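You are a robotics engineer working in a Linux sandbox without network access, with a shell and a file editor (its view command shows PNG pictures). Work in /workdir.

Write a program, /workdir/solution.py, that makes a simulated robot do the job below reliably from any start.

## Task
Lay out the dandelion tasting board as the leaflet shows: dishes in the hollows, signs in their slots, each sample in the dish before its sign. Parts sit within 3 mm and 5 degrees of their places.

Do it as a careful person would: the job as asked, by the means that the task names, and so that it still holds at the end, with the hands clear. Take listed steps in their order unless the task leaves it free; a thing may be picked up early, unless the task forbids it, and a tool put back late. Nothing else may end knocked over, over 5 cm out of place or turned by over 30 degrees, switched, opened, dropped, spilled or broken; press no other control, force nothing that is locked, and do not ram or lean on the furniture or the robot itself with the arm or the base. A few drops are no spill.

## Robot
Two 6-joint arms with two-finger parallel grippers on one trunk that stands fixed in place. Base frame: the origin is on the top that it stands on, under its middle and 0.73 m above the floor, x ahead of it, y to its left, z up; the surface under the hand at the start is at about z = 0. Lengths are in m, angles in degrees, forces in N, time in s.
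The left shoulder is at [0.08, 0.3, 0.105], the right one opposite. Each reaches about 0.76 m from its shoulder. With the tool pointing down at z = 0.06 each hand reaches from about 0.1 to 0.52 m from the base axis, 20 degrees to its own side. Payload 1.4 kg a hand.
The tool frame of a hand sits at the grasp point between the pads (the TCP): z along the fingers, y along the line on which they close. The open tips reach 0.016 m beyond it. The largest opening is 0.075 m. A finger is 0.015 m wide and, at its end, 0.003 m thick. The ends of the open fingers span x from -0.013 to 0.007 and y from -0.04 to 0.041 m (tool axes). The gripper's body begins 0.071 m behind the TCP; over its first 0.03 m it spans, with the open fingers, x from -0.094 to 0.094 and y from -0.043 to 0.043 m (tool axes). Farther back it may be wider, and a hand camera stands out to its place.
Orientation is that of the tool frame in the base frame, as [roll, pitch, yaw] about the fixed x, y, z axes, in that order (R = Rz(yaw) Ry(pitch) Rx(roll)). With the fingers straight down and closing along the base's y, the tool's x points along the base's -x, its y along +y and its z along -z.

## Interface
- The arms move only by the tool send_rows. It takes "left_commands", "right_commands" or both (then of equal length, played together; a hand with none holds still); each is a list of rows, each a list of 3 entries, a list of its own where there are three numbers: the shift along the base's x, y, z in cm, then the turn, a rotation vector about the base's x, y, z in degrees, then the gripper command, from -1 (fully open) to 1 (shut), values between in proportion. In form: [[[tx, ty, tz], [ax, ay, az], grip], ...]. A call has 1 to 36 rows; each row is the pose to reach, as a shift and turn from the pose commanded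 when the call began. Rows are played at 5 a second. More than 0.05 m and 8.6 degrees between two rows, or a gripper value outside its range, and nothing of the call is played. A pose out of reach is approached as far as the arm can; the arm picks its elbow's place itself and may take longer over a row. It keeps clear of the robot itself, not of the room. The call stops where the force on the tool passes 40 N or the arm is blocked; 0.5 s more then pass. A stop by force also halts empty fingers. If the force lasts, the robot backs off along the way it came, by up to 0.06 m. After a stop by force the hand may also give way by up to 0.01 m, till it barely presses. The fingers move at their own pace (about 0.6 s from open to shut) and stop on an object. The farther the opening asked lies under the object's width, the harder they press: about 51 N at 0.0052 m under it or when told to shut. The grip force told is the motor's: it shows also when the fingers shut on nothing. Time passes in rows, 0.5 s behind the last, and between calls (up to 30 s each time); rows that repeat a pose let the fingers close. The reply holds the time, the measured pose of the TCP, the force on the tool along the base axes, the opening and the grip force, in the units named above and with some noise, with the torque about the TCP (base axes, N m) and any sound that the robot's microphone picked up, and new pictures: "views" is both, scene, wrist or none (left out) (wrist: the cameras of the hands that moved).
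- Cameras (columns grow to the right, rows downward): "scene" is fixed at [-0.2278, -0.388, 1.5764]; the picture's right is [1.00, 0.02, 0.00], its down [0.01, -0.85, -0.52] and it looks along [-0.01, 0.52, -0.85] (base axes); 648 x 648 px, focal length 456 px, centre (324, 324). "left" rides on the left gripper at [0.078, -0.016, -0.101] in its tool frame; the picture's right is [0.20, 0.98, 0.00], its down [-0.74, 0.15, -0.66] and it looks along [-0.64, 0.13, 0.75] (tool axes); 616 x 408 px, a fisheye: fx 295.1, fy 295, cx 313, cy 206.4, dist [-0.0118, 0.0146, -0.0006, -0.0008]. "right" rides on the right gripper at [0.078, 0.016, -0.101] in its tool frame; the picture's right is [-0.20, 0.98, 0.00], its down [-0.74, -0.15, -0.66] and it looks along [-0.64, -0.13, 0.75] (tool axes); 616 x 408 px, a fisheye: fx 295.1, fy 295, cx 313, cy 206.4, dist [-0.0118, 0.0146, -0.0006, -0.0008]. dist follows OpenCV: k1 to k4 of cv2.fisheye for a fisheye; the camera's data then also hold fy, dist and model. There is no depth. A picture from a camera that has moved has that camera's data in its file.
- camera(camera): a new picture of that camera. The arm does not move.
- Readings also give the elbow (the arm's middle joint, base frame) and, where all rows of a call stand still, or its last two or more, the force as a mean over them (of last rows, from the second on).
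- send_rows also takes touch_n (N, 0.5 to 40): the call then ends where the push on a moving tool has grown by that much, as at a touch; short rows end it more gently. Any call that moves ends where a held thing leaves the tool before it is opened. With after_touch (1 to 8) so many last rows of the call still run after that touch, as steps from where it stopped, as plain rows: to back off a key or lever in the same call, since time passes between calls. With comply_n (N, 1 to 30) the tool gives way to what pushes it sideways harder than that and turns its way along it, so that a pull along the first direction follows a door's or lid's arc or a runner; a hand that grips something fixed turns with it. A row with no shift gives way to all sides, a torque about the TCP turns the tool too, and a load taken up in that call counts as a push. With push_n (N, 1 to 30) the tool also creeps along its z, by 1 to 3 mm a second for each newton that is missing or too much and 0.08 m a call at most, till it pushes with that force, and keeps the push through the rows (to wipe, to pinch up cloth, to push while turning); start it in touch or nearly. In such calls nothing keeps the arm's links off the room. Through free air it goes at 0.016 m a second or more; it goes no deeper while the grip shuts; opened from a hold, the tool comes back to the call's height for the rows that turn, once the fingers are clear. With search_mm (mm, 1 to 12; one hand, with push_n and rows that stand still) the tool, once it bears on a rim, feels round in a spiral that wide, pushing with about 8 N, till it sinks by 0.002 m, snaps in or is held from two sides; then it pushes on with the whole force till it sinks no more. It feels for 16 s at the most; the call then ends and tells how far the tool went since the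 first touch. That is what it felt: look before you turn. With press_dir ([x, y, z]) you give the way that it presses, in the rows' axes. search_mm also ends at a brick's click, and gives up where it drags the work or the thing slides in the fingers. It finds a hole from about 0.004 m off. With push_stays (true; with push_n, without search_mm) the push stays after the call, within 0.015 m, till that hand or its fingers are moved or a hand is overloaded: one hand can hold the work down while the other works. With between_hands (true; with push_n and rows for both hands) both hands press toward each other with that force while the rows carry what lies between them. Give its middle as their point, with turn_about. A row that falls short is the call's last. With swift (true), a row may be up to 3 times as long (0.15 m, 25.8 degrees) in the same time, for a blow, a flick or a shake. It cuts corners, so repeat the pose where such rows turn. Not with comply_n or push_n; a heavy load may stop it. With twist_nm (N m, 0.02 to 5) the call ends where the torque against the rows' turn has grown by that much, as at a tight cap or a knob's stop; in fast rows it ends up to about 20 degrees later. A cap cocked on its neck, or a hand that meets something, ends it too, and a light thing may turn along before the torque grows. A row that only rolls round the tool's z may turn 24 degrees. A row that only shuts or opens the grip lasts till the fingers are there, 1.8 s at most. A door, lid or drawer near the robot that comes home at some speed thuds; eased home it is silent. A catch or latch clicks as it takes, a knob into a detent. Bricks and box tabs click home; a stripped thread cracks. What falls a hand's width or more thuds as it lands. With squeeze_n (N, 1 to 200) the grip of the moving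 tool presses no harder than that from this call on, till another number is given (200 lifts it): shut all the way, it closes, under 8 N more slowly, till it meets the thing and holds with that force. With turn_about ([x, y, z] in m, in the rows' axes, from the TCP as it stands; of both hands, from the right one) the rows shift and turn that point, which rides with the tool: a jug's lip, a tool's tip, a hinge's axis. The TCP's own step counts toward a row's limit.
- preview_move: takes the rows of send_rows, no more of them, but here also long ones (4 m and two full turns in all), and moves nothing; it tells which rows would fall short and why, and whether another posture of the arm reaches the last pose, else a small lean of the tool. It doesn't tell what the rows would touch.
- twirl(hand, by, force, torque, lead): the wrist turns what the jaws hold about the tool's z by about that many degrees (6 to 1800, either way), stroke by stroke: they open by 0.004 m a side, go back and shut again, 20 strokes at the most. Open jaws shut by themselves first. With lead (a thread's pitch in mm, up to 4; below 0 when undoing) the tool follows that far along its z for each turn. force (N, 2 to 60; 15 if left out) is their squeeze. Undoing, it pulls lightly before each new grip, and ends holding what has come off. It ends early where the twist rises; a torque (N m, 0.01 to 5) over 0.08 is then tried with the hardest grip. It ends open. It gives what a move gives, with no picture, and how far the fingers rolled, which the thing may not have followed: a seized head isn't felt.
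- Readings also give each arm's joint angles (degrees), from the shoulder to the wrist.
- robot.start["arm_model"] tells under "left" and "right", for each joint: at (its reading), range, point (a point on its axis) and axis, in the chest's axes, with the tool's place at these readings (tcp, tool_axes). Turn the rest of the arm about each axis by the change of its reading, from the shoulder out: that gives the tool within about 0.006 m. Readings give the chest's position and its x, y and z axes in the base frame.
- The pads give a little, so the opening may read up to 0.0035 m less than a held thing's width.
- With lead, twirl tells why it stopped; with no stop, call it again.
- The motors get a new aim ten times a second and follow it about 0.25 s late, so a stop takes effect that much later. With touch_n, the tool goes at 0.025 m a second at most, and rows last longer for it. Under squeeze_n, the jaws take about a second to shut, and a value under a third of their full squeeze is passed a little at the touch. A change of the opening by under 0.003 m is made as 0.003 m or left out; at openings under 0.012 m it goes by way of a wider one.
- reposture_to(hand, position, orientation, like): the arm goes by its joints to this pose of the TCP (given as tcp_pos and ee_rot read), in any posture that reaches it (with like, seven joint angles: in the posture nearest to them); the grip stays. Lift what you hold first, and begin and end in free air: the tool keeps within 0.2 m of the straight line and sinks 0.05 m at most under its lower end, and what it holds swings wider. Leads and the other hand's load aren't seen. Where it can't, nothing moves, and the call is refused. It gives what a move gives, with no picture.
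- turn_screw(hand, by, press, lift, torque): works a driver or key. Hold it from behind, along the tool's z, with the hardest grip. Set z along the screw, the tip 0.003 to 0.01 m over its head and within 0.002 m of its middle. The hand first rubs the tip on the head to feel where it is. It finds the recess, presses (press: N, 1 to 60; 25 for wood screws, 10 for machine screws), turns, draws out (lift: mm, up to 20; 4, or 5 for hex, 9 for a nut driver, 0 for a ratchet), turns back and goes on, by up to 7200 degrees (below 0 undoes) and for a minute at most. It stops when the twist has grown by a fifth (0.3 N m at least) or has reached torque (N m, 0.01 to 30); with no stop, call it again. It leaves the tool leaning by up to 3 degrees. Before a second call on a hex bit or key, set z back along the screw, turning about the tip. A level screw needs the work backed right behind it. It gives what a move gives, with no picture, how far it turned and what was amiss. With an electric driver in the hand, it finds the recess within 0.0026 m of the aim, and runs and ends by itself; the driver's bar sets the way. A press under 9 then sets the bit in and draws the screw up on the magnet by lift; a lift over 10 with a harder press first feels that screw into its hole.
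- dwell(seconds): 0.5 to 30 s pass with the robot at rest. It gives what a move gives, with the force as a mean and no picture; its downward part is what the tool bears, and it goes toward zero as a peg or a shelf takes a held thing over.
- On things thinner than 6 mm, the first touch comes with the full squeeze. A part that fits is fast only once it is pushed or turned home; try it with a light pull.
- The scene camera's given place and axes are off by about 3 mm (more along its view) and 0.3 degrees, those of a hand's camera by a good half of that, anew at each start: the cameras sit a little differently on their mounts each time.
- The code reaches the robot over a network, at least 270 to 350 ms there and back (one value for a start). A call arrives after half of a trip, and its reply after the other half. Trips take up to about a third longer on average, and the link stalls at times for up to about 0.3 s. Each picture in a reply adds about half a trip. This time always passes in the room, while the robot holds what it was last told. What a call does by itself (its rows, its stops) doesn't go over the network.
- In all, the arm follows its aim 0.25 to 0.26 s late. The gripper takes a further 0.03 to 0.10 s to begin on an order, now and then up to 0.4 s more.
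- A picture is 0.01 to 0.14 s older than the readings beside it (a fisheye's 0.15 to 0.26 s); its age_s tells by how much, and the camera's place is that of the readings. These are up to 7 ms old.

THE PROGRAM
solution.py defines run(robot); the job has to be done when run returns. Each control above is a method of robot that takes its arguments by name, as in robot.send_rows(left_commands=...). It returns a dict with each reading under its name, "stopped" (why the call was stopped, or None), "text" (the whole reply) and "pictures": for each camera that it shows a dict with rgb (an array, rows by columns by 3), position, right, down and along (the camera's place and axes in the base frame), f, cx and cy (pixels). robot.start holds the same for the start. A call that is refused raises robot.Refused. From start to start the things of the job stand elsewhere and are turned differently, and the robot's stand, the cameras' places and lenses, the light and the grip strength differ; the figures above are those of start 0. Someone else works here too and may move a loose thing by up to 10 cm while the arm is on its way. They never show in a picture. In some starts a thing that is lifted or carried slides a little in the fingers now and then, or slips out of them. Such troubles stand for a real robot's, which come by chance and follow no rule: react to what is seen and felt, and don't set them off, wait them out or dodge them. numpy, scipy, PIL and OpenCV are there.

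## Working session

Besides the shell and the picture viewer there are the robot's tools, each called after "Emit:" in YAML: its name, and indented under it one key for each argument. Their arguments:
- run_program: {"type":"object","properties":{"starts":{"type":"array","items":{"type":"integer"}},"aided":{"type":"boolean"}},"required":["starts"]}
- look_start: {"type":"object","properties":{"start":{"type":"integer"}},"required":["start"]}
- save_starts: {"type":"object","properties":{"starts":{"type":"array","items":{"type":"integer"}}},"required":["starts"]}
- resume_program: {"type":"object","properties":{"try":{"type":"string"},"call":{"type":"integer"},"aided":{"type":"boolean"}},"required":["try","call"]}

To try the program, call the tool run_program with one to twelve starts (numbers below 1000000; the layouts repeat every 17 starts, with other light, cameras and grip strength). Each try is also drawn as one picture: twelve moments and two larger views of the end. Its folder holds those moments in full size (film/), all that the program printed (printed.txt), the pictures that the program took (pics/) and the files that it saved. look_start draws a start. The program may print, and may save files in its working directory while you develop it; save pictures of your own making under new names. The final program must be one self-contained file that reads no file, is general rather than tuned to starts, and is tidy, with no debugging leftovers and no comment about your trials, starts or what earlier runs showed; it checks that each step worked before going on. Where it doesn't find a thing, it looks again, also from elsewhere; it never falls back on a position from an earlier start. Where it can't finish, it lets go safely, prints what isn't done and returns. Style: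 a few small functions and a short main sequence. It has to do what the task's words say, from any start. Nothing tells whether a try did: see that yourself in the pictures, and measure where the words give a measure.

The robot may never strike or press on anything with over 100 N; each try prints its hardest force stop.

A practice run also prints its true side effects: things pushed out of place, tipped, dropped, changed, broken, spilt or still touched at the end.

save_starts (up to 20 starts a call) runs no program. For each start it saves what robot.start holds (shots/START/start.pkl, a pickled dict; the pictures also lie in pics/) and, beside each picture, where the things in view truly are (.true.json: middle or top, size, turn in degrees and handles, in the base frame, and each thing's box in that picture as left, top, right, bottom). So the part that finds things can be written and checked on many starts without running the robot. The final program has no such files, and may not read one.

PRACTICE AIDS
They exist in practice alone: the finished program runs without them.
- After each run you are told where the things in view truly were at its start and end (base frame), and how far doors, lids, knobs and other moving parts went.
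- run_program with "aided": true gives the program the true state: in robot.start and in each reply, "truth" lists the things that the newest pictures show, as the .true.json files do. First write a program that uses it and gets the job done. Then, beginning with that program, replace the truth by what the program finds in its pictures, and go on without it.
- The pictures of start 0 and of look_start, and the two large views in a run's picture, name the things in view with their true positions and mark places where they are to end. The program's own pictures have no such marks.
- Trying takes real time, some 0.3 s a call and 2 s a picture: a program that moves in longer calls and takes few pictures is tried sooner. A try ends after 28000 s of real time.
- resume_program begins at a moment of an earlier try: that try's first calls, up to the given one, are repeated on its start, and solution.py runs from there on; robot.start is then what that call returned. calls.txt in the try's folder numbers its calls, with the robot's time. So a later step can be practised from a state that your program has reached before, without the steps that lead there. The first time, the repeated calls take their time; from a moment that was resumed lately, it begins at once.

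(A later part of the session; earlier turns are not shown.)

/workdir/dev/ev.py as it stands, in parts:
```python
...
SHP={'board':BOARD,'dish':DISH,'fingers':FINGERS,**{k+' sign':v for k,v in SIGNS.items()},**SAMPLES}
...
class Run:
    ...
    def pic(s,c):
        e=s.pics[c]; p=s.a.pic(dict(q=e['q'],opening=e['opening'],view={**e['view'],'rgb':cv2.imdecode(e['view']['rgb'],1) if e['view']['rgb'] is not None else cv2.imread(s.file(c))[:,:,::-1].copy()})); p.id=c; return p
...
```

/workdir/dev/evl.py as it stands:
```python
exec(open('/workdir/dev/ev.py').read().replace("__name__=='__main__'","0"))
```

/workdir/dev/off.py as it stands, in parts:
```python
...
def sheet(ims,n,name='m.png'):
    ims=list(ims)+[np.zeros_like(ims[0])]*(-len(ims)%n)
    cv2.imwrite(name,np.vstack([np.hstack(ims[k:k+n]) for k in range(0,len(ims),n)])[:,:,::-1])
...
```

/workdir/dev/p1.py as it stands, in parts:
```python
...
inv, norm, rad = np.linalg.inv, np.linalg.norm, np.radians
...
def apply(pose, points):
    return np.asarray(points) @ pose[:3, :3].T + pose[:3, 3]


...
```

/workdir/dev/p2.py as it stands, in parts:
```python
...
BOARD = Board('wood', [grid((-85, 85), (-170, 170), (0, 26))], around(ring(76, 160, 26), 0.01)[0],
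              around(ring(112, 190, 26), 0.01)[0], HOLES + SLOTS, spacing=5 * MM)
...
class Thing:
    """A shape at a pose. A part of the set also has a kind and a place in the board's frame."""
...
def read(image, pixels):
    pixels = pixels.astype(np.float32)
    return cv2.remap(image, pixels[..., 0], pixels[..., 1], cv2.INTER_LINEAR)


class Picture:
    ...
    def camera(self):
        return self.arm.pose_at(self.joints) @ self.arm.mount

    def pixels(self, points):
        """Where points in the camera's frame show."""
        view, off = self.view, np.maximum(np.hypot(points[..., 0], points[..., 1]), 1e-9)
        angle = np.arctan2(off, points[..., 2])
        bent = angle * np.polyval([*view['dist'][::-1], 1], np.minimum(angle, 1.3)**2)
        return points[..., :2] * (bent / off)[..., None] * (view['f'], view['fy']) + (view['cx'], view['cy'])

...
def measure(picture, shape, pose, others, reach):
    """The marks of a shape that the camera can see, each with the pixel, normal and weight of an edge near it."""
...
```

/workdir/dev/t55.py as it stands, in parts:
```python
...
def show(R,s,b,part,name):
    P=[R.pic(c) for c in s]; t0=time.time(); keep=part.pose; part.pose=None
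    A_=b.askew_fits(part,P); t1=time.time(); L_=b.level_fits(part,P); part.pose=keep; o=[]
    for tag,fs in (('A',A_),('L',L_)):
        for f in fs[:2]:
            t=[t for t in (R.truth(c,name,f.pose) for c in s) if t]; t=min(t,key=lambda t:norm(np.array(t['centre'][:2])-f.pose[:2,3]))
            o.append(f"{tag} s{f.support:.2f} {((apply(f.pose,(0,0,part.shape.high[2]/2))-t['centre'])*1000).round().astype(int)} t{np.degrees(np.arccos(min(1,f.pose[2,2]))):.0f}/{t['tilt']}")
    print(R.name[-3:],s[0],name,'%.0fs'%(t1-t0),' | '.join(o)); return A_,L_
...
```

```bash
cd /workdir/dev; sed -i "1s#.*#exec(open('/workdir/dev/evl.py').read())#" t70.py; python3 t70.py 029_start233 029_start216 | sed 's/  */ /g' | cut -c1-200
```

```text
029_start233
34 down miss z 2.7
53 down miss z 2.7
72 down miss z 3.0
91 down miss z 3.2
123 let T38 s0.89 b0.99 es[ 2.8 15.3 1.4] eb[ 4.5 15.1 1.4] bmv[3. 0.6 0.9] | true ctr[ 0.3 -0.9 53. ] tilt1 yaw-2.0| est tip[ 0.8 -0.4 53.1] p-3.4
124 let T35 s0.88 b0.99 es[ 3.3 16.4 1. ] eb[ 4.2 15.5 1.3] bmv[-0.3 0.4 0.9] | true ctr[ 2.3 -0.9 11. ] tilt2 yaw-1.0| est tip[ 1.6 0.2 10.7] p-0.1
125 let T34 s0.99 b1.00 es[ 2.2 16.9 1.4] eb[ 4.4 16.1 1.1] bmv[0.2 0.5 1. ] | true ctr[ 1.3 -0.9 3. ] tilt3 yaw-2.0| est tip[-1. 0.1 3.4] p0.5
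126 down miss z 2.7
142 roo T20 s0.80 b1.00 es[ 4.8 15.8 0.2] eb[ 3.3 14.5 0.4] bmv[ 1.9 -0. 0.3] | true ctr[-2.4 -3. 54. ] tilt2 yaw-1.0| est tip[ 0.6 -1.5 53.8] p-2.7
143 roo T17 s0.95 b1.00 es[ 4.2 16.2 0.6] eb[ 3.9 14.8 0.4] bmv[ 0.1 -0. 0.2] | true ctr[-0.5 -2. 11. ] tilt1 yaw-1.0| est tip[-0.3 -0.4 11.1] p0.1
144 roo T17 s0.82 b1.00 es[ 4.6 15.7 -0. ] eb[ 4. 14.5 0.3] bmv[ 0.2 -0.3 0.3] | true ctr[-0.5 -1. 3. ] tilt1 yaw-1.0| est tip[-0.1 0.3 2.7] p0.5
145 down miss z 2.7
164 blo T49 s0.82 b0.98 es[ 5.9 15.4 1.7] eb[ 6.5 15. 0.9] bmv[ 4.3 -0.2 0.8] | true ctr[-3.9 -1. 56. ] tilt1 yaw-1.0| est tip[-2.3 -0.7 56.8] p-3.5
165 blo T45 s0.82 b0.98 es[ 6.7 15.5 1.2] eb[ 6. 14.2 1.3] bmv[-0.4 -0.7 1.1] | true ctr[ 1.1 -0.9 12. ] tilt3 yaw-1.0| est tip[ 1.6 0.7 11.9] p0.7
166 blo T46 s0.90 b0.97 es[ 2.7 14.3 1.8] eb[ 6.9 13.5 1.1] bmv[ 0.8 -0.9 1. ] | true ctr[0.1 0.1 3. ] tilt2 yaw-1.0| est tip[-4.5 0.8 3.7] p0.8
167 blo T47 s0.91 b0.98 es[ 3.8 15. 1.1] eb[ 7.6 12.8 0.8] bmv[ 0.6 -0.7 0.7] | true ctr[ 3.1 -1.9 2. ] tilt1 yaw-1.0| est tip[-0.7 0.3 2.3] p0.2
168 down miss z 17.8
169 blo T46 s0.95 b0.96 es[ 2.8 15.5 1.1] eb[ 7.5 13. 0.7] bmv[-0.1 0.2 0.6] | true ctr[ 1.1 -0.9 3. ] tilt2 yaw-1.0| est tip[-3.9 1.6 3.4] p0.8
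170 blo T47 s0.81 b0.98 es[ 6.8 15.9 1.6] eb[ 7.3 13. 0.8] bmv[-0.1 0.2 0.8] | true ctr[ 5.2 -2.8 2. ] tilt1 yaw-1.0| est tip[ 4.7 -0. 2.8] p-0.1
171 blo T47 s0.81 b0.91 es[ 6.1 15.6 1.7] eb[ 8.6 12.7 0.6] bmv[ 1.3 -0.3 0.5] | true ctr[ 3.2 -2.9 3. ] tilt1 yaw-1.0| est tip[ 0.7 -0. 4.1] p-0.1
172 blo T47 s0.80 b0.93 es[ 6.5 15.3 1.1] eb[ 8.2 12.1 0.3] bmv[-0.4 -0.4 0.3] | true ctr[ 4.2 -2.9 3. ] tilt1 yaw-1.0| est tip[2.5 0.3 3.8] p-0.1
173 down miss z 18.0
174 blo T46 s0.91 b0.91 es[ 3.2 14.9 1.5] eb[ 8.2 12.1 0.4] bmv[-0. -0.1 0.3] | true ctr[-2.9 -1. 3. ] tilt2 yaw-1.0| est tip[-8.3 1.7 4.1] p0.8
175 blo T47 s0.80 b0.93 es[ 6.4 14.7 1.4] eb[ 8.3 11.9 0.5] bmv[ 0.1 -0.2 0.4] | true ctr[ 4.2 -2.9 2. ] tilt1 yaw-1.0| est tip[ 2.2 -0.1 2.9] p0.2
176 blo T47 s0.92 b0.88 es[ 2.6 15.4 1.2] eb[ 8.3 12.3 0.4] bmv[-0. 0.5 0.4] | true ctr[ 1.2 -3.9 2. ] tilt1 yaw-1.0| est tip[-4.3 -0.9 2.8] p-0.3
177 blo T47 s0.81 b0.96 es[ 6.4 15.6 1.7] eb[ 8.6 12.6 0.4] bmv[0.3 0.2 0.3] | true ctr[ 4.2 -2.9 2. ] tilt1 yaw-2.0| est tip[2. 0.3 3.4] p-0.1
178 down miss z 17.1
179 blo T46 s0.90 b0.95 es[ 4.4 15.4 1.3] eb[ 7.5 12.2 0.4] bmv[-0.1 -0.3 0.4] | true ctr[-4.9 1. 3. ] tilt9 yaw-1.0| est tip[-8.9 4.4 3.9] p1.8
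180 blo T47 s0.96 b0.98 es[ 4.6 14.2 0.9] eb[ 6.9 12. 0.5] bmv[-0.5 -0.1 0.5] | true ctr[ 1.1 -0.9 2. ] tilt7 yaw-1.0| est tip[-1.2 1.4 2.4] p0.0
181 blo T47 s0.94 b0.91 es[ 4.6 15.2 1.6] eb[ 7.4 11.6 0.5] bmv[ 0.5 -0.4 0.4] | true ctr[ 2.1 -1.9 2. ] tilt7 yaw-1.0| est tip[-0.6 1.6 3.1] p0.1
182 down miss z 15.8
183 blo T46 s0.95 b0.95 es[ 5.9 14.7 1. ] eb[ 6.9 12.3 0.5] bmv[-0.5 0.6 0.4] | true ctr[-6.9 -2.1 4. ] tilt14 yaw-1.0| est tip[-9. 0.3 4.6] p2.1
184 blo T48 s0.91 b0.89 es[ 6.8 16.1 0.8] eb[ 7.7 12.3 0.5] bmv[0.7 0. 0.5] | true ctr[ 1.2 -4.9 3. ] tilt12 yaw-1.0| est tip[ 0.2 -1. 3.2] p0.2
185 down miss z 17.4
186 blo T46 s0.93 b0.93 es[ 5. 15.6 1.2] eb[ 7.8 12.3 0.4] bmv[-0. -0.1 0.3] | true ctr[-4.9 -1. 4. ] tilt16 yaw-1.0| est tip[-9.1 2.5 4.9] p2.9
187 blo T49 s0.81 b1.00 es[ 5.6 15.3 1.1] eb[ 6.8 12.6 0.4] bmv[-0.8 0.4 0.4] | true ctr[ 5.2 -3.8 2. ] tilt13 yaw-1.0| est tip[ 2.6 -1.3 2.7] p2.5
188 blo T51 s0.93 b0.91 es[ 6.7 15.6 1.4] eb[ 9. 13. 0.7] bmv[ 1.9 -0.2 0.6] | true ctr[ 3.2 -2.9 2. ] tilt10 yaw-1.0| est tip[ 2.3 -0.2 2.7] p-2.3
189 blo T49 s0.87 b0.93 es[ 4.4 14.8 1. ] eb[ 8.2 11.7 0.3] bmv[-0.6 -0.8 0.3] | true ctr[ 6.1 -1.8 3. ] tilt13 yaw0.0| est tip[1.7 1.2 3.7] p1.3
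190 down miss z 15.9
191 blo T46 s0.88 b0.95 es[ 8. 15.5 0.1] eb[ 8. 11.7 0.3] bmv[-0.1 0.2 0.3] | true ctr[-13.9 -1.2 6. ] tilt22 yaw-1.0| est tip[-17. 2.7 6. ] p5.7
192 blo T52 s0.92 b0.96 es[ 8.5 16. 0.6] eb[ 9.6 11.5 0.4] bmv[ 1.6 -0.1 0.4] | true ctr[-1.8 -4. 3. ] tilt17 yaw0.0| est tip[-3. 0.5 3.2] p0.1
193 down miss z 16.2
200 down miss z 13.8
202 down miss z 14.2
204 down miss z 14.3
206 down miss z 14.2
209 down miss z 14.4
211 down miss z 13.9
214 down miss z 14.2
266 spr T41 s0.70 b0.40 es[ 1.2 14.9 2.4] eb[-6.7 15.1 0.8] bmv[-6.4 1.4 0.6] | true ctr[-8.3 -2.1 49. ] tilt5 yaw2.0| est tip[-0.4 -2.3 50.6] p0.2
273 down miss z 16.2
276 down miss z 15.4
279 down miss z 8.8
312 spr T47 s0.94 b1.00 es[ 3. 15.9 1.8] eb[ 4.6 15.7 1.3] bmv[4.7 1.9 1.1] | true ctr[-0.2 -2.9 52. ] tilt2 yaw-3.0| est tip[ 1.8 -2.5 52.7] p-6.2
313 spr T41 s0.88 b0.98 es[ 2.7 15.9 1.6] eb[ 4.5 14.7 1. ] bmv[-0.1 -0.9 0.8] | true ctr[ 2.7 0.1 10. ] tilt4 yaw-3.0| est tip[ 1. 1.6 10.6] p0.0
314 spr T41 s0.83 b1.00 es[ 0.1 15.2 1.6] eb[ 4.9 15.3 0.9] bmv[0.4 0.6 0.8] | true ctr[ 1.7 -0.9 3. ] tilt4 yaw-3.0| est tip[-4.8 -0.9 3.7] p3.1
315 spr T44 s0.83 b0.95 es[ 1.6 16.2 2. ] eb[ 6.1 16.6 0.6] bmv[1.4 1. 0.5] | true ctr[ 2.7 -0.9 1. ] tilt2 yaw-3.0| est tip[-1.8 -1.3 2.4] p-0.0
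316 spr T44 s0.83 b0.97 es[ 0.4 15.7 1.3] eb[ 6.3 16.2 0.4] bmv[ 0.2 -0.4 0.4] | true ctr[4.7 1.2 2. ] tilt2 yaw-3.0| est tip[-1.4 0.5 2.9] p0.3
317 spr T44 s0.83 b0.93 es[ 0.3 15.6 1.8] eb[ 6.5 16.8 0.5] bmv[0.1 0.6 0.4] | true ctr[5.7 1.2 2. ] tilt1 yaw-3.0| est tip[-0.7 -0. 3.3] p0.4
318 down miss z 18.5
319 spr T41 s0.84 b1.00 es[ 1. 15.1 2.2] eb[ 5.8 15.5 0.5] bmv[-0.8 -1. 0.4] | true ctr[ 2.7 -0.9 2. ] tilt4 yaw-3.0| est tip[-3.7 -1.2 3.7] p2.9
320 spr T44 s0.83 b0.91 es[ 0.1 15.2 1.6] eb[ 5.8 16.4 0.6] bmv[-0. 0.8 0.5] | true ctr[5.7 0.2 2. ] tilt2 yaw-3.0| est tip[-0.4 -1.1 2.9] p0.8
321 spr T45 s0.81 b0.91 es[ 0.1 15.3 1.7] eb[ 6.8 16.9 0.4] bmv[1.1 0.3 0.4] | true ctr[7.7 1.2 2. ] tilt1 yaw-3.0| est tip[ 1. -0.4 3.3] p0.1
322 down miss z 18.6
323 spr T41 s0.88 b1.00 es[-0.9 15.6 1.7] eb[ 5.6 15.8 0.5] bmv[-1.3 -0.9 0.5] | true ctr[ 0.7 -0.9 3. ] tilt4 yaw-3.0| est tip[-8.1 -0.9 4.2] p4.1
324 spr T45 s0.81 b0.98 es[ 0.7 15.1 1.9] eb[ 6.2 16. 0.6] bmv[0.5 0.2 0.6] | true ctr[4.7 0.2 1. ] tilt1 yaw-3.0| est tip[-0.1 -0.8 2.3] p-1.1
325 down miss z 18.3
326 spr T41 s0.88 b1.00 es[-0.5 15. 2.6] eb[ 5.6 16.1 0.8] bmv[-0.6 0.2 0.7] | true ctr[0.7 0.1 2. ] tilt5 yaw-3.0| est tip[-7.8 -1. 3.9] p4.4
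327 spr T45 s0.77 b0.93 es[ 1.5 15. 2.2] eb[ 7.3 16.7 0.5] bmv[1.9 0.3 0.5] | true ctr[5.7 2.2 2. ] tilt1 yaw-3.0| est tip[0.6 0.2 3.7] p-1.3
328 spr T44 s0.84 b0.93 es[ 0. 15.3 2.3] eb[ 6.9 17.7 0.2] bmv[-0.5 1.1 0.1] | true ctr[5.7 3.2 1. ] tilt2 yaw-3.0| est tip[-1.6 0.7 3.2] p0.7
329 spr T44 s0.83 b0.95 es[ 0.3 15.9 1.3] eb[ 6.8 17.9 0.2] bmv[-0. 0.1 0.2] | true ctr[6.6 4.2 2. ] tilt1 yaw-3.0| est tip[0.2 2.3 3.1] p-0.0
330 down miss z 18.7
331 spr T41 s0.85 b0.99 es[-0.7 15.3 1.9] eb[ 5.8 15.6 0.5] bmv[-1.2 -2.1 0.5] | true ctr[ 1.7 -1.9 2. ] tilt4 yaw-3.0| est tip[-7. -1.9 3.5] p4.1
332 spr T45 s0.81 b0.98 es[ 0.6 16. 1.4] eb[ 5.9 16.7 0.7] bmv[0.3 0.9 0.7] | true ctr[ 5.7 -1.8 2. ] tilt1 yaw-3.0| est tip[ 0.7 -2.8 2.7] p-0.5
333 spr T44 s0.81 b1.00 es[ 1.5 16. 1.1] eb[ 6.1 15.9 0.6] bmv[ 0.2 -0.8 0.5] | true ctr[ 5.7 -0.8 3. ] tilt1 yaw-3.0| est tip[ 1.8 -0.6 3.5] p-1.2
334 spr T43 s0.84 b0.88 es[ 0.7 15.4 1.9] eb[ 6.5 17. 0.4] bmv[0.4 1.1 0.3] | true ctr[ 5.7 -1.8 2. ] tilt2 yaw-3.0| est tip[-0.1 -3.5 3.5] p0.1
335 down miss z 18.7
336 spr T41 s0.83 b1.00 es[-0.3 15.3 2. ] eb[ 5.8 16.1 0.5] bmv[-0.8 -0.8 0.5] | true ctr[ 3.7 -0.9 2. ] tilt5 yaw-3.0| est tip[-4.5 -1.6 3.5] p3.8
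337 spr T45 s0.78 b0.96 es[ 1.1 15.8 1.6] eb[ 6.5 17.1 0.4] bmv[0.8 0.8 0.3] | true ctr[8.7 0.2 2. ] tilt1 yaw-3.0| est tip[ 3.6 -1.2 3.2] p-0.5
338 spr T44 s0.81 b0.91 es[ 1.5 15.6 2.1] eb[ 6.8 17.3 0.2] bmv[0.2 0.3 0.1] | true ctr[8.7 2.2 2. ] tilt1 yaw-3.0| est tip[3.8 0.5 3.9] p-0.7
339 down miss z 19.0
340 spr T41 s0.90 b1.00 es[-0.8 15.1 1.9] eb[ 5.4 15.9 0.6] bmv[-1.5 -1.3 0.5] | true ctr[-1.3 -0.9 3. ] tilt5 yaw-3.0| est tip[-9.8 -1.7 4.4] p4.2
341 spr T45 s0.85 b0.94 es[-0.7 15.4 1.6] eb[ 6. 16.5 0.7] bmv[0.7 0.6 0.7] | true ctr[2.7 0.1 2. ] tilt1 yaw-3.0| est tip[-3.9 -1. 2.8] p-0.0
342 spr T45 s0.86 b0.96 es[ 0.1 16. 1.3] eb[ 6.1 16.6 0.6] bmv[-0. 0.2 0.5] | true ctr[2.7 0.1 2. ] tilt1 yaw-3.0| est tip[-3.3 -0.4 2.7] p0.1
343 down miss z 18.3
353 down miss z 2.9
372 spr T46 s0.97 b1.00 es[ 2.4 15.6 1.7] eb[ 6.2 16.7 0.3] bmv[0. 0.2 0.2] | true ctr[ 3.7 -1.9 51. ] tilt7 yaw-4.0| est tip[ 1.2 -3. 52.4] p-2.2
373 spr T44 s0.88 b0.88 es[ 1.3 16.6 1.4] eb[ 6.2 16.4 0.6] bmv[ 0.2 -0.5 0.5] | true ctr[4.7 0.2 8. ] tilt9 yaw-4.0| est tip[0.1 0.6 8.8] p-0.5
374 spr T44 s0.95 b0.98 es[ 0.5 15.6 1.3] eb[ 6.1 16.8 0.6] bmv[0. 0.1 0.5] | true ctr[3.7 1.1 2. ] tilt10 yaw-4.0| est tip[-2.8 -0.1 2.7] p1.7
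375 spr T45 s0.90 b0.98 es[ 1.6 15.5 1.8] eb[ 6.4 15.7 0.4] bmv[ 0.2 -1. 0.3] | true ctr[4.7 1.2 2. ] tilt8 yaw-3.0| est tip[0.5 0.9 3.4] p-1.1
376 spr T44 s0.92 b0.95 es[ 1.4 15.3 1.6] eb[ 6.6 17. 0.4] bmv[0.2 1.2 0.3] | true ctr[4.7 0.2 2. ] tilt9 yaw-3.0| est tip[-0.4 -1.5 3.2] p0.1
377 spr T44 s0.91 b0.94 es[ 0.9 15.8 1.8] eb[ 6.7 17.3 0.3] bmv[0.1 0.3 0.2] | true ctr[4.7 1.2 1. ] tilt9 yaw-3.0| est tip[-1.9 -0.3 2.5] p1.5
378 down miss z 16.3
379 spr T44 s0.96 b0.94 es[ 2.5 15.9 1.5] eb[ 7.2 17.2 0.2] bmv[0.4 0. 0.2] | true ctr[2.7 1.1 3. ] tilt17 yaw-2.0| est tip[-4. -0.2 4.4] p3.6
380 spr T48 s0.95 b0.96 es[ 2.7 15.6 1.3] eb[ 7.9 17.8 0.3] bmv[0.7 0.8 0.2] | true ctr[6.7 1.2 2. ] tilt13 yaw-2.0| est tip[ 1.5 -1.1 3. ] p-0.0
381 down miss z 14.8
382 spr T44 s0.91 b0.91 es[ 3.3 16.5 0.9] eb[ 6.6 16.1 0.5] bmv[-1.3 -1.8 0.4] | true ctr[-2.3 0. 3. ] tilt23 yaw-2.0| est tip[-7.7 0.3 3.5] p4.0
383 spr T48 s0.92 b0.98 es[ 4.6 16.7 0.4] eb[ 8. 15.6 0.6] bmv[ 1.3 -0.2 0.4] | true ctr[1.7 0.1 4. ] tilt18 yaw-2.0| est tip[-2.4 1.5 3.8] p1.4
384 spr T49 s0.93 b0.90 es[ 4.7 16.4 0.6] eb[ 8.2 17.4 0.4] bmv[0.6 1.2 0.4] | true ctr[ 2.7 -0.9 3. ] tilt17 yaw-2.0| est tip[-0.1 -2. 3.3] p-1.2
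385 spr T48 s0.88 b0.95 es[ 4.5 15.6 0.6] eb[ 8.7 15.8 0.3] bmv[ 0.2 -1.3 0.2] | true ctr[0.7 1.1 2. ] tilt18 yaw-2.0| est tip[-3.4 0.9 2.3] p0.0
386 down miss z 11.4
414 spr T26 s0.80 b1.00 es[ 3.7 15.3 0.8] eb[ 2.4 14.3 1.2] bmv[2.5 0.5 1.1] | true ctr[-2.3 0. 52. ] tilt5 yaw0.0| est tip[ 2.1 0.8 51.7] p-5.6
415 spr T21 s0.82 b1.00 es[ 3.6 16.1 -0.6] eb[ 2.7 15. 0.9] bmv[0.2 0.7 0.8] | true ctr[-2.3 -2. 11. ] tilt1 yaw0.0| est tip[-2. -0.7 9.5] p1.3
416 spr T22 s0.84 b0.99 es[ 2.6 15.8 -0.6] eb[ 3.3 15.4 0.7] bmv[0.6 0.4 0.6] | true ctr[-1.3 -0.9 4. ] tilt1 yaw-1.0| est tip[-4.4 -0.5 2.8] p4.3
417 down miss z 1.7
029_start216
34 down miss z 2.7
53 down miss z 2.2
72 down miss z 2.9
92 down miss z 3.1
122 roo T26 s0.90 b1.00 es[ 3.7 15.4 1.3] eb[ 4.1 14.5 0.6] bmv[ 3. -0. 0.5] | true ctr[-2.5 -2. 51. ] tilt2 yaw-1.0| est tip[-0.8 -1. 51.7] p-3.6
123 roo T22 s0.88 b0.99 es[ 4.1 14.9 0.8] eb[ 4. 14.4 0.5] bmv[-0.1 -0.1 0.5] | true ctr[0.5 0.1 8. ] tilt2 yaw-1.0| est tip[-0. 0.7 8.3] p1.1
124 roo T23 s0.94 b0.99 es[ 4.5 15.8 0.4] eb[ 4.7 14.8 0.3] bmv[0.6 0.4 0.2] | true ctr[-0.5 -1. 3. ] tilt1 yaw-1.0| est tip[-0.5 0. 3.1] p-0.2
125 down miss z 3.5
142 let T38 s0.82 b1.00 es[ 3. 16. 1.5] eb[ 4.1 15.2 1.5] bmv[2. 0.7 1. ] | true ctr[-1.7 -1.9 52. ] tilt1 yaw-1.0| est tip[-1.1 -1.1 52.1] p-2.5
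143 let T35 s0.84 b0.99 es[ 3.7 16.4 0.6] eb[ 4.4 15.5 1.1] bmv[0.3 0.2 0.9] | true ctr[ 0.3 -0.9 11. ] tilt2 yaw-1.0| est tip[-0.2 0.1 10.5] p-0.3
144 let T35 s0.93 b1.00 es[ 3.6 16.2 0.5] eb[ 4.8 15.8 0.9] bmv[0.4 0.3 0.8] | true ctr[ 0.3 -0.9 4. ] tilt2 yaw0.0| est tip[-0.9 -0.6 3.6] p0.2
145 down miss z 2.7
163 blo T47 s0.98 b0.99 es[ 3.4 14.9 1.5] eb[ 5.7 14.4 1.4] bmv[5.1 0. 1.2] | true ctr[-0.8 -2.9 52. ] tilt0 yaw-2.0| est tip[ 0.2 -2.3 52.3] p-5.4
164 blo T41 s0.96 b0.99 es[ 3.4 14.9 1.3] eb[ 6.1 14.2 1.3] bmv[ 0.3 -0.4 1.1] | true ctr[ 3.1 -0.9 11. ] tilt6 yaw-2.0| est tip[ 0.5 -0. 11. ] p0.0
165 blo T41 s0.82 b0.96 es[ 0.5 14.9 2.1] eb[ 6.4 13.8 0.9] bmv[ 0.3 -0.3 0.8] | true ctr[ 2.1 -0.9 2. ] tilt6 yaw-2.0| est tip[-5.9 0. 3.3] p3.9
166 blo T45 s0.97 b1.00 es[ 3.1 15.1 1.7] eb[ 7.4 14. 0.8] bmv[ 0.8 -0. 0.7] | true ctr[ 5.1 -0.8 1. ] tilt2 yaw-2.0| est tip[2.7 0.5 1.9] p-3.4
167 down miss z 16.5
168 blo T41 s0.95 b0.99 es[ 1.4 15.2 1.7] eb[ 5.6 13.7 0.8] bmv[-0.7 -0.1 0.8] | true ctr[ 1.1 -0.9 3. ] tilt12 yaw-2.0| est tip[-5.5 0.6 4. ] p4.5
169 blo T46 s0.96 b1.00 es[ 2.9 15.9 1. ] eb[ 6.4 13.8 0.8] bmv[0.8 0.1 0.8] | true ctr[ 5.1 -1.8 3. ] tilt7 yaw-2.0| est tip[2.4 0.4 3.2] p-1.2
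170 down miss z 16.5
171 blo T41 s0.96 b1.00 es[ 3.2 15.3 1. ] eb[ 5.4 13.2 0.7] bmv[-1. -0.5 0.7] | true ctr[-4.9 -2. 5. ] tilt19 yaw-1.0| est tip[-10.2 0.1 5.5] p5.8
172 blo T47 s0.90 b0.96 es[ 3.4 14.9 1. ] eb[ 7. 13.5 0.9] bmv[1.6 0.2 0.8] | true ctr[ 0.1 -0.9 3. ] tilt13 yaw-1.0| est tip[-3.4 0.5 3.1] p0.1
173 blo T47 s0.90 b0.93 es[ 3.1 15.3 1.8] eb[ 7.5 13.2 0.6] bmv[ 0.6 -0.2 0.6] | true ctr[ 2.1 -1.9 2. ] tilt13 yaw-1.0| est tip[-2.1 0.1 3.2] p-0.2
174 blo T47 s0.98 b0.93 es[ 2.7 14.4 1.7] eb[ 8.1 12.3 0.4] bmv[ 0.7 -0.6 0.4] | true ctr[ 3.1 -1.9 2. ] tilt13 yaw-1.0| est tip[-2.2 0.2 3.2] p-0.1
175 down miss z 10.2
192 spr T37 s0.92 b0.98 es[ 3.5 15.3 0.8] eb[ 3.1 14.5 1.4] bmv[ 2.9 -0.2 1.2] | true ctr[-3.2 -3. 57. ] tilt2 yaw-1.0| est tip[-0.4 -2.1 56.5] p-4.1
193 spr T33 s0.92 b1.00 es[ 4. 15.8 0.1] eb[ 3.5 14.4 1. ] bmv[ 0.6 -0.3 0.8] | true ctr[-1.3 -1.9 11. ] tilt3 yaw-1.0| est tip[-0.6 -0.3 10.1] p-0.0
194 spr T33 s0.94 b1.00 es[ 4.9 16.7 0.1] eb[ 4.1 15.9 0.6] bmv[0.5 1.5 0.5] | true ctr[-1.3 -1.9 3. ] tilt3 yaw-1.0| est tip[-0.6 -1.3 2.5] p0.4
195 spr T33 s0.95 b1.00 es[ 3.6 15.8 0.6] eb[ 4.2 15.5 0.6] bmv[ 0.1 -0.4 0.6] | true ctr[-0.3 1.1 4. ] tilt2 yaw-1.0| est tip[-1.1 1.5 4. ] p0.2
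196 spr T34 s0.86 b1.00 es[ 3.6 16.2 -0.3] eb[ 4.1 15.2 0.8] bmv[-0.2 -0.2 0.7] | true ctr[ 0.7 -0.9 1. ] tilt2 yaw0.0| est tip[-1.1 -0. -0. ] p2.5
197 spr T36 s0.95 b1.00 es[ 4.3 16.2 0.7] eb[ 4.1 15.3 0.8] bmv[0. 0.1 0.7] | true ctr[-0.3 -0.9 3. ] tilt1 yaw-1.0| est tip[1.4 0.2 3. ] p-2.7
198 down miss z 2.4
```

```bash
cd /workdir/dev; python3 - <<'E'
exec(open('/workdir/dev/evl.py').read())
R=Run('029_start233')
R.show([164,172,312,317],sc=1.6,crop=(0,0,616,260),n=2)
E
```

```text
(no output)
```

View /workdir/dev/m.png

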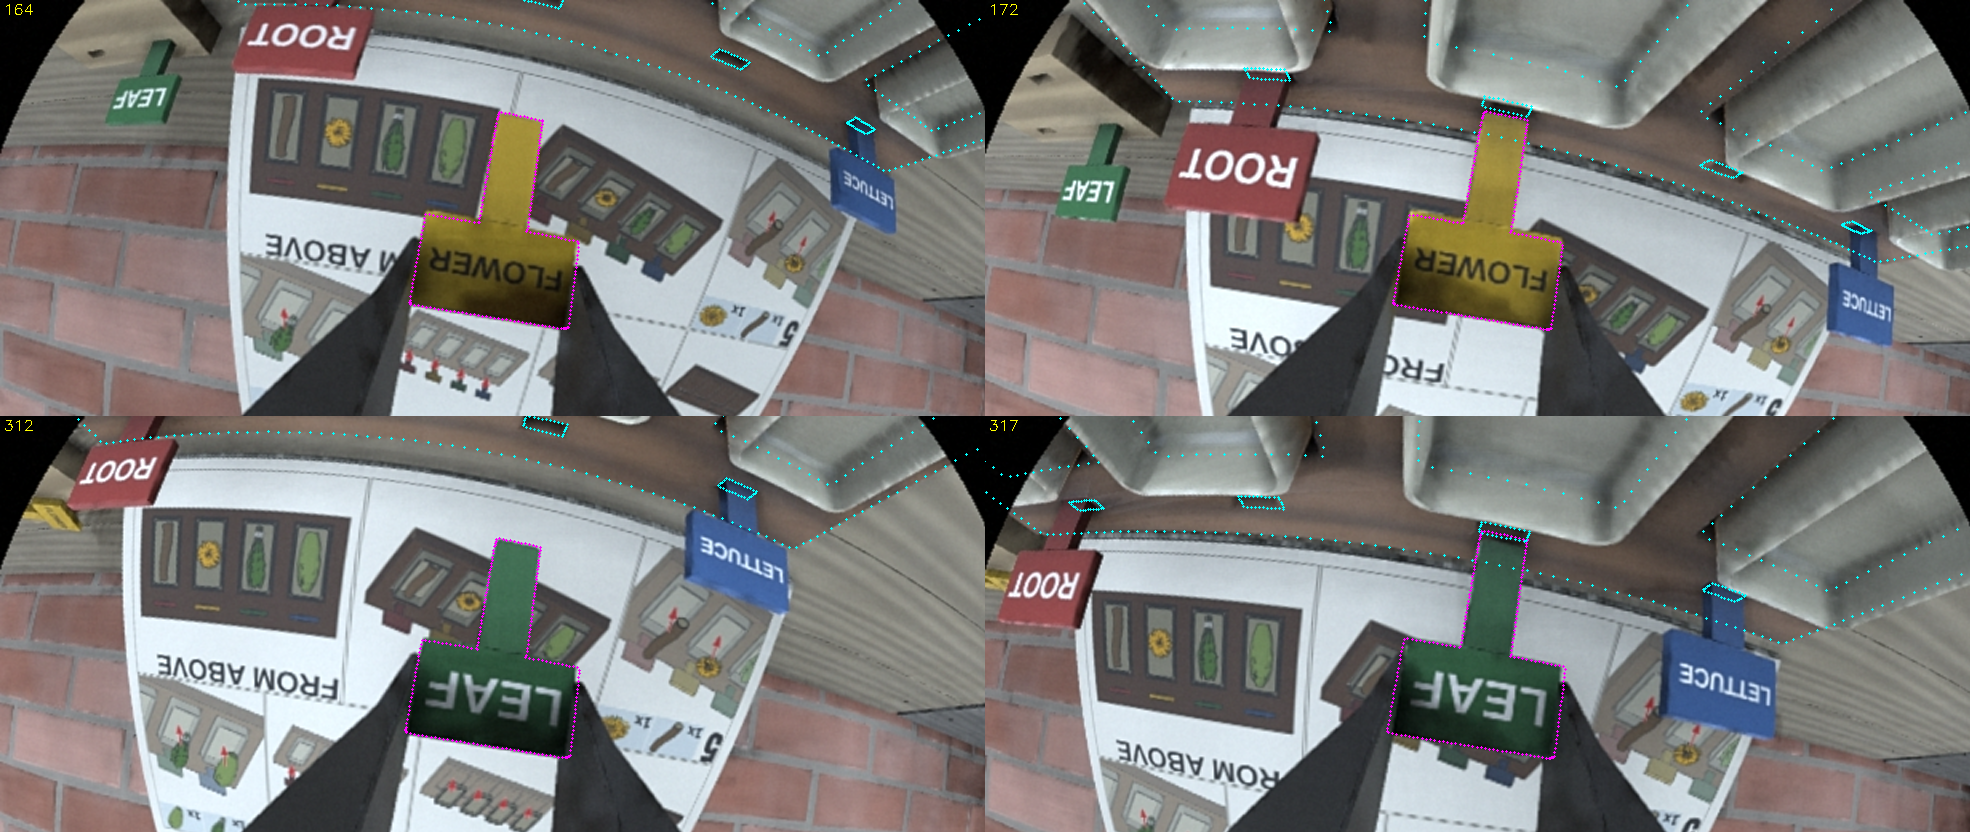

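Emit:
look_start:
  start: 233

```text
t: 0.0
left_tcp_pos: [0.1891, 0.628, 0.1164]
left_ee_rot: [179.0, -0.1, -179.9]
left_wrist_force: [0.1, 1.3, 0.4]
left_wrist_torque: [-0.01, -0.02, 0.04]
left_opening: 0.0749
left_grip_force: 0.0
left_joint angles: [-62.0, 21.2, 0.0, 81.3, 76.7, 90.6, -61.9]
left_elbow: [0.1139, 0.4021, 0.351]
right_tcp_pos: [0.3968, -0.2967, 0.1223]
right_ee_rot: [179.8, -1.5, 179.9]
right_wrist_force: [-0.3, -0.6, -0.6]
right_wrist_torque: [0.01, 0.03, -0.02]
right_opening: 0.0749
right_grip_force: 0.0
right_joint angles: [0.4, 25.9, 0.0, 73.6, 82.0, 89.8, 0.5]
right_elbow: [0.195, -0.299, 0.342]
chest position: [0.0, 0.0, 0.105]
chest axes: [[1.0, 0.0, 0.0], [0.0, 1.0, 0.0], [0.0, 0.0, 1.0]]
pictures: runs/030_start233/pics/000_scene.png, runs/030_start233/pics/000_right.png, runs/030_start233/pics/000_left.png
```

View /workdir/runs/030_start233/pics/000_scene.png

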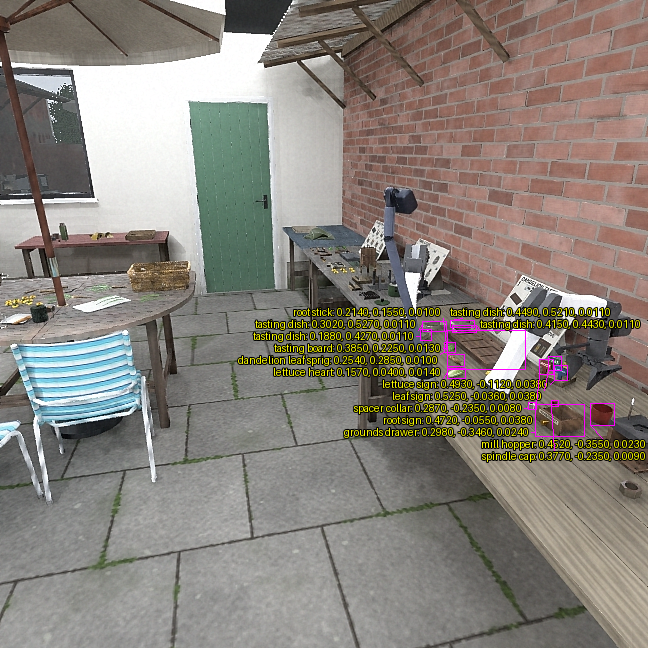

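```bash
cd /workdir/dev; python3 - <<'E'
exec(open('/workdir/dev/evl.py').read())
R=Run('029_start233')
ims=[]
for c in (172,317,125):
    p=R.pic(c); e=[e for e in R.ev if e['kind']=='fit' and e['pic']==c and e['shape']=='board'][0]
    others=[Thing(n,SHP[n],q) for n,q in e['others'] if n in SHP]
    m=measure(p,BOARD,e['pose'],others,3); sc=3
    im=cv2.resize(p.view['rgb'],None,fx=sc,fy=sc,interpolation=cv2.INTER_CUBIC); im=np.uint8(255*(im/255)**.7)
    u=p.pixels(apply(inv(p.camera())@e['pose'],m[:,:3]))
    for a,b,w in zip(u,m[:,3:5],m[:,7]):
        cv2.circle(im,tuple(int(v) for v in ((a+.5)*sc).round()),1,(0,255,255),-1)
        if w>0: cv2.circle(im,tuple(int(v) for v in ((b+.5)*sc).round()),1,(255,0,0),-1)
    ims.append(im[:150*sc])
sheet(ims,1,'m2.png')
E
```

```text
(no output)
```

View /workdir/dev/m2.png

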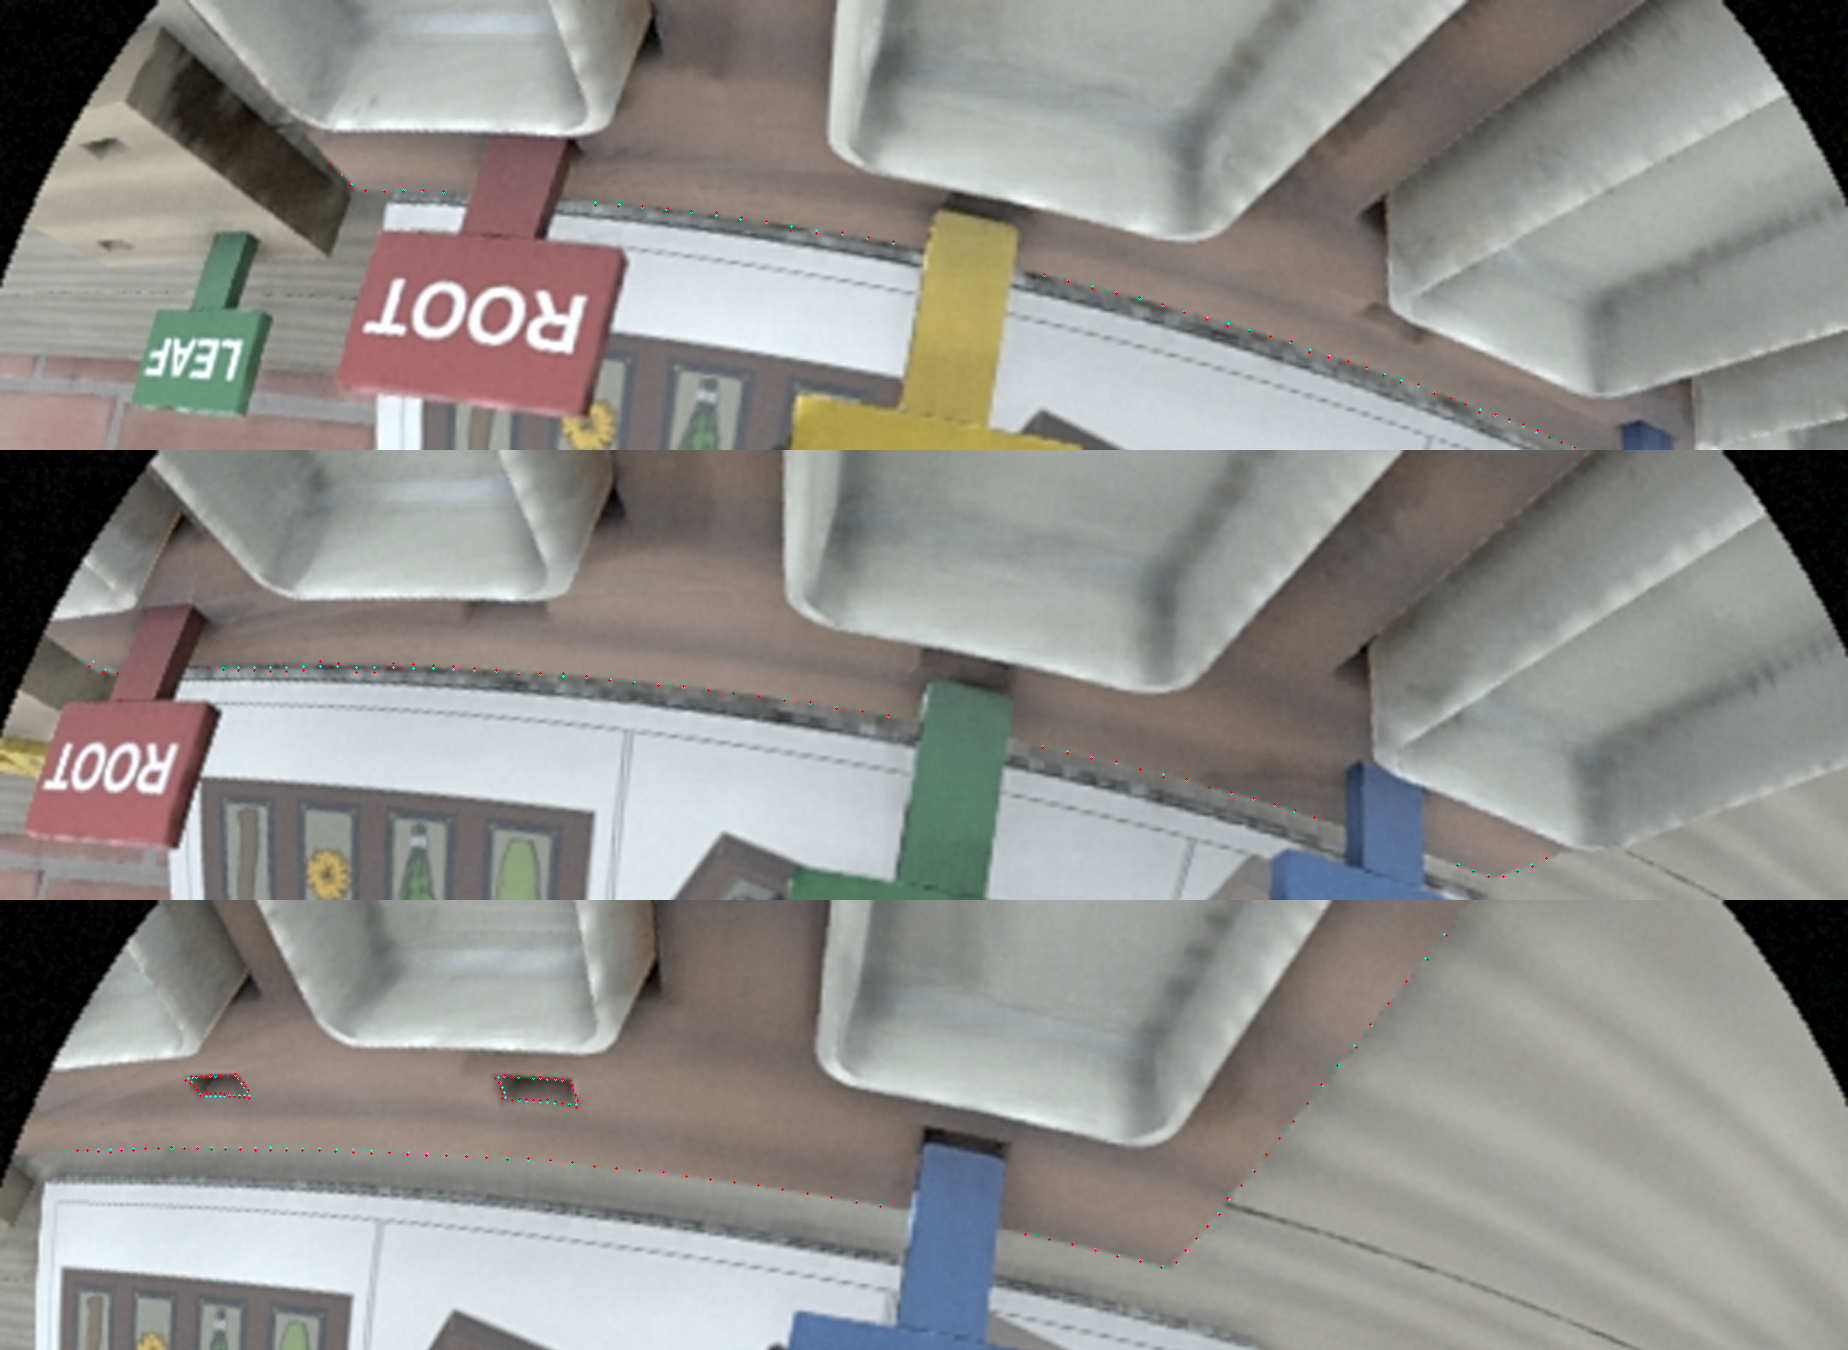

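```bash
cd /workdir/dev; python3 - <<'E'
exec(open('/workdir/dev/evl.py').read())
R=Run('029_start233')
ims=[]
for c in (158,167,172,312,317,125):
    p=R.pic(c); e=[e for e in R.ev if e['kind']=='fit' and e['pic']==c and 'sign' in e['shape']][0]
    others=[Thing(n,SHP[n],q) for n,q in e['others'] if n in SHP]
    m=measure(p,SHP[e['shape']],e['pose'],others,3); sc=4
    im=cv2.resize(p.view['rgb'],None,fx=sc,fy=sc,interpolation=cv2.INTER_CUBIC); im=np.uint8(255*(im/255)**.6)
    u=p.pixels(apply(inv(p.camera())@e['pose'],m[:,:3]))
    for a,b,w in zip(u,m[:,3:5],m[:,7]):
        cv2.circle(im,tuple(int(v) for v in ((a+.5)*sc).round()),1,(0,255,255),-1)
        if w>0: cv2.circle(im,tuple(int(v) for v in ((b+.5)*sc).round()),2,(255,0,0),-1)
    ims.append(im[55*sc:225*sc,240*sc:380*sc])
sheet(ims,3,'m2.png')
E
for d in /workdir/runs/0[12]*; do [ -f $d/ev.pkl ] && echo -n "$(basename $d) "; done
```

```text
010_start0 011_start0 011_start1 011_start15 011_start3 013_start12 013_start8 017_start10 017_start11 017_start13 017_start14 017_start16 017_start2 017_start4 017_start5 017_start6 017_start7 017_start8 017_start9 018_start13 018_start14 018_start16 018_start17 018_start18 018_start2 018_start29 018_start32 018_start37 018_start6 018_start8 018_start9 019_start102 019_start106 019_start107 019_start108 019_start109 019_start110 019_start111 019_start112 019_start114 019_start118 020_start120 020_start121 020_start122 020_start124 020_start125 020_start126 020_start129 020_start130 020_start131 020_start132 020_start134 021_start136 021_start138 021_start139 021_start142 021_start143 021_start149 021_start152 022_start149 023_start153 023_start154 023_start156 023_start157 023_start158 023_start159 023_start160 023_start163 023_start166 023_start167 026_start193 026_start194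 026_start195 026_start196 026_start197 026_start198 026_start199 026_start200 029_start216 029_start233 
```

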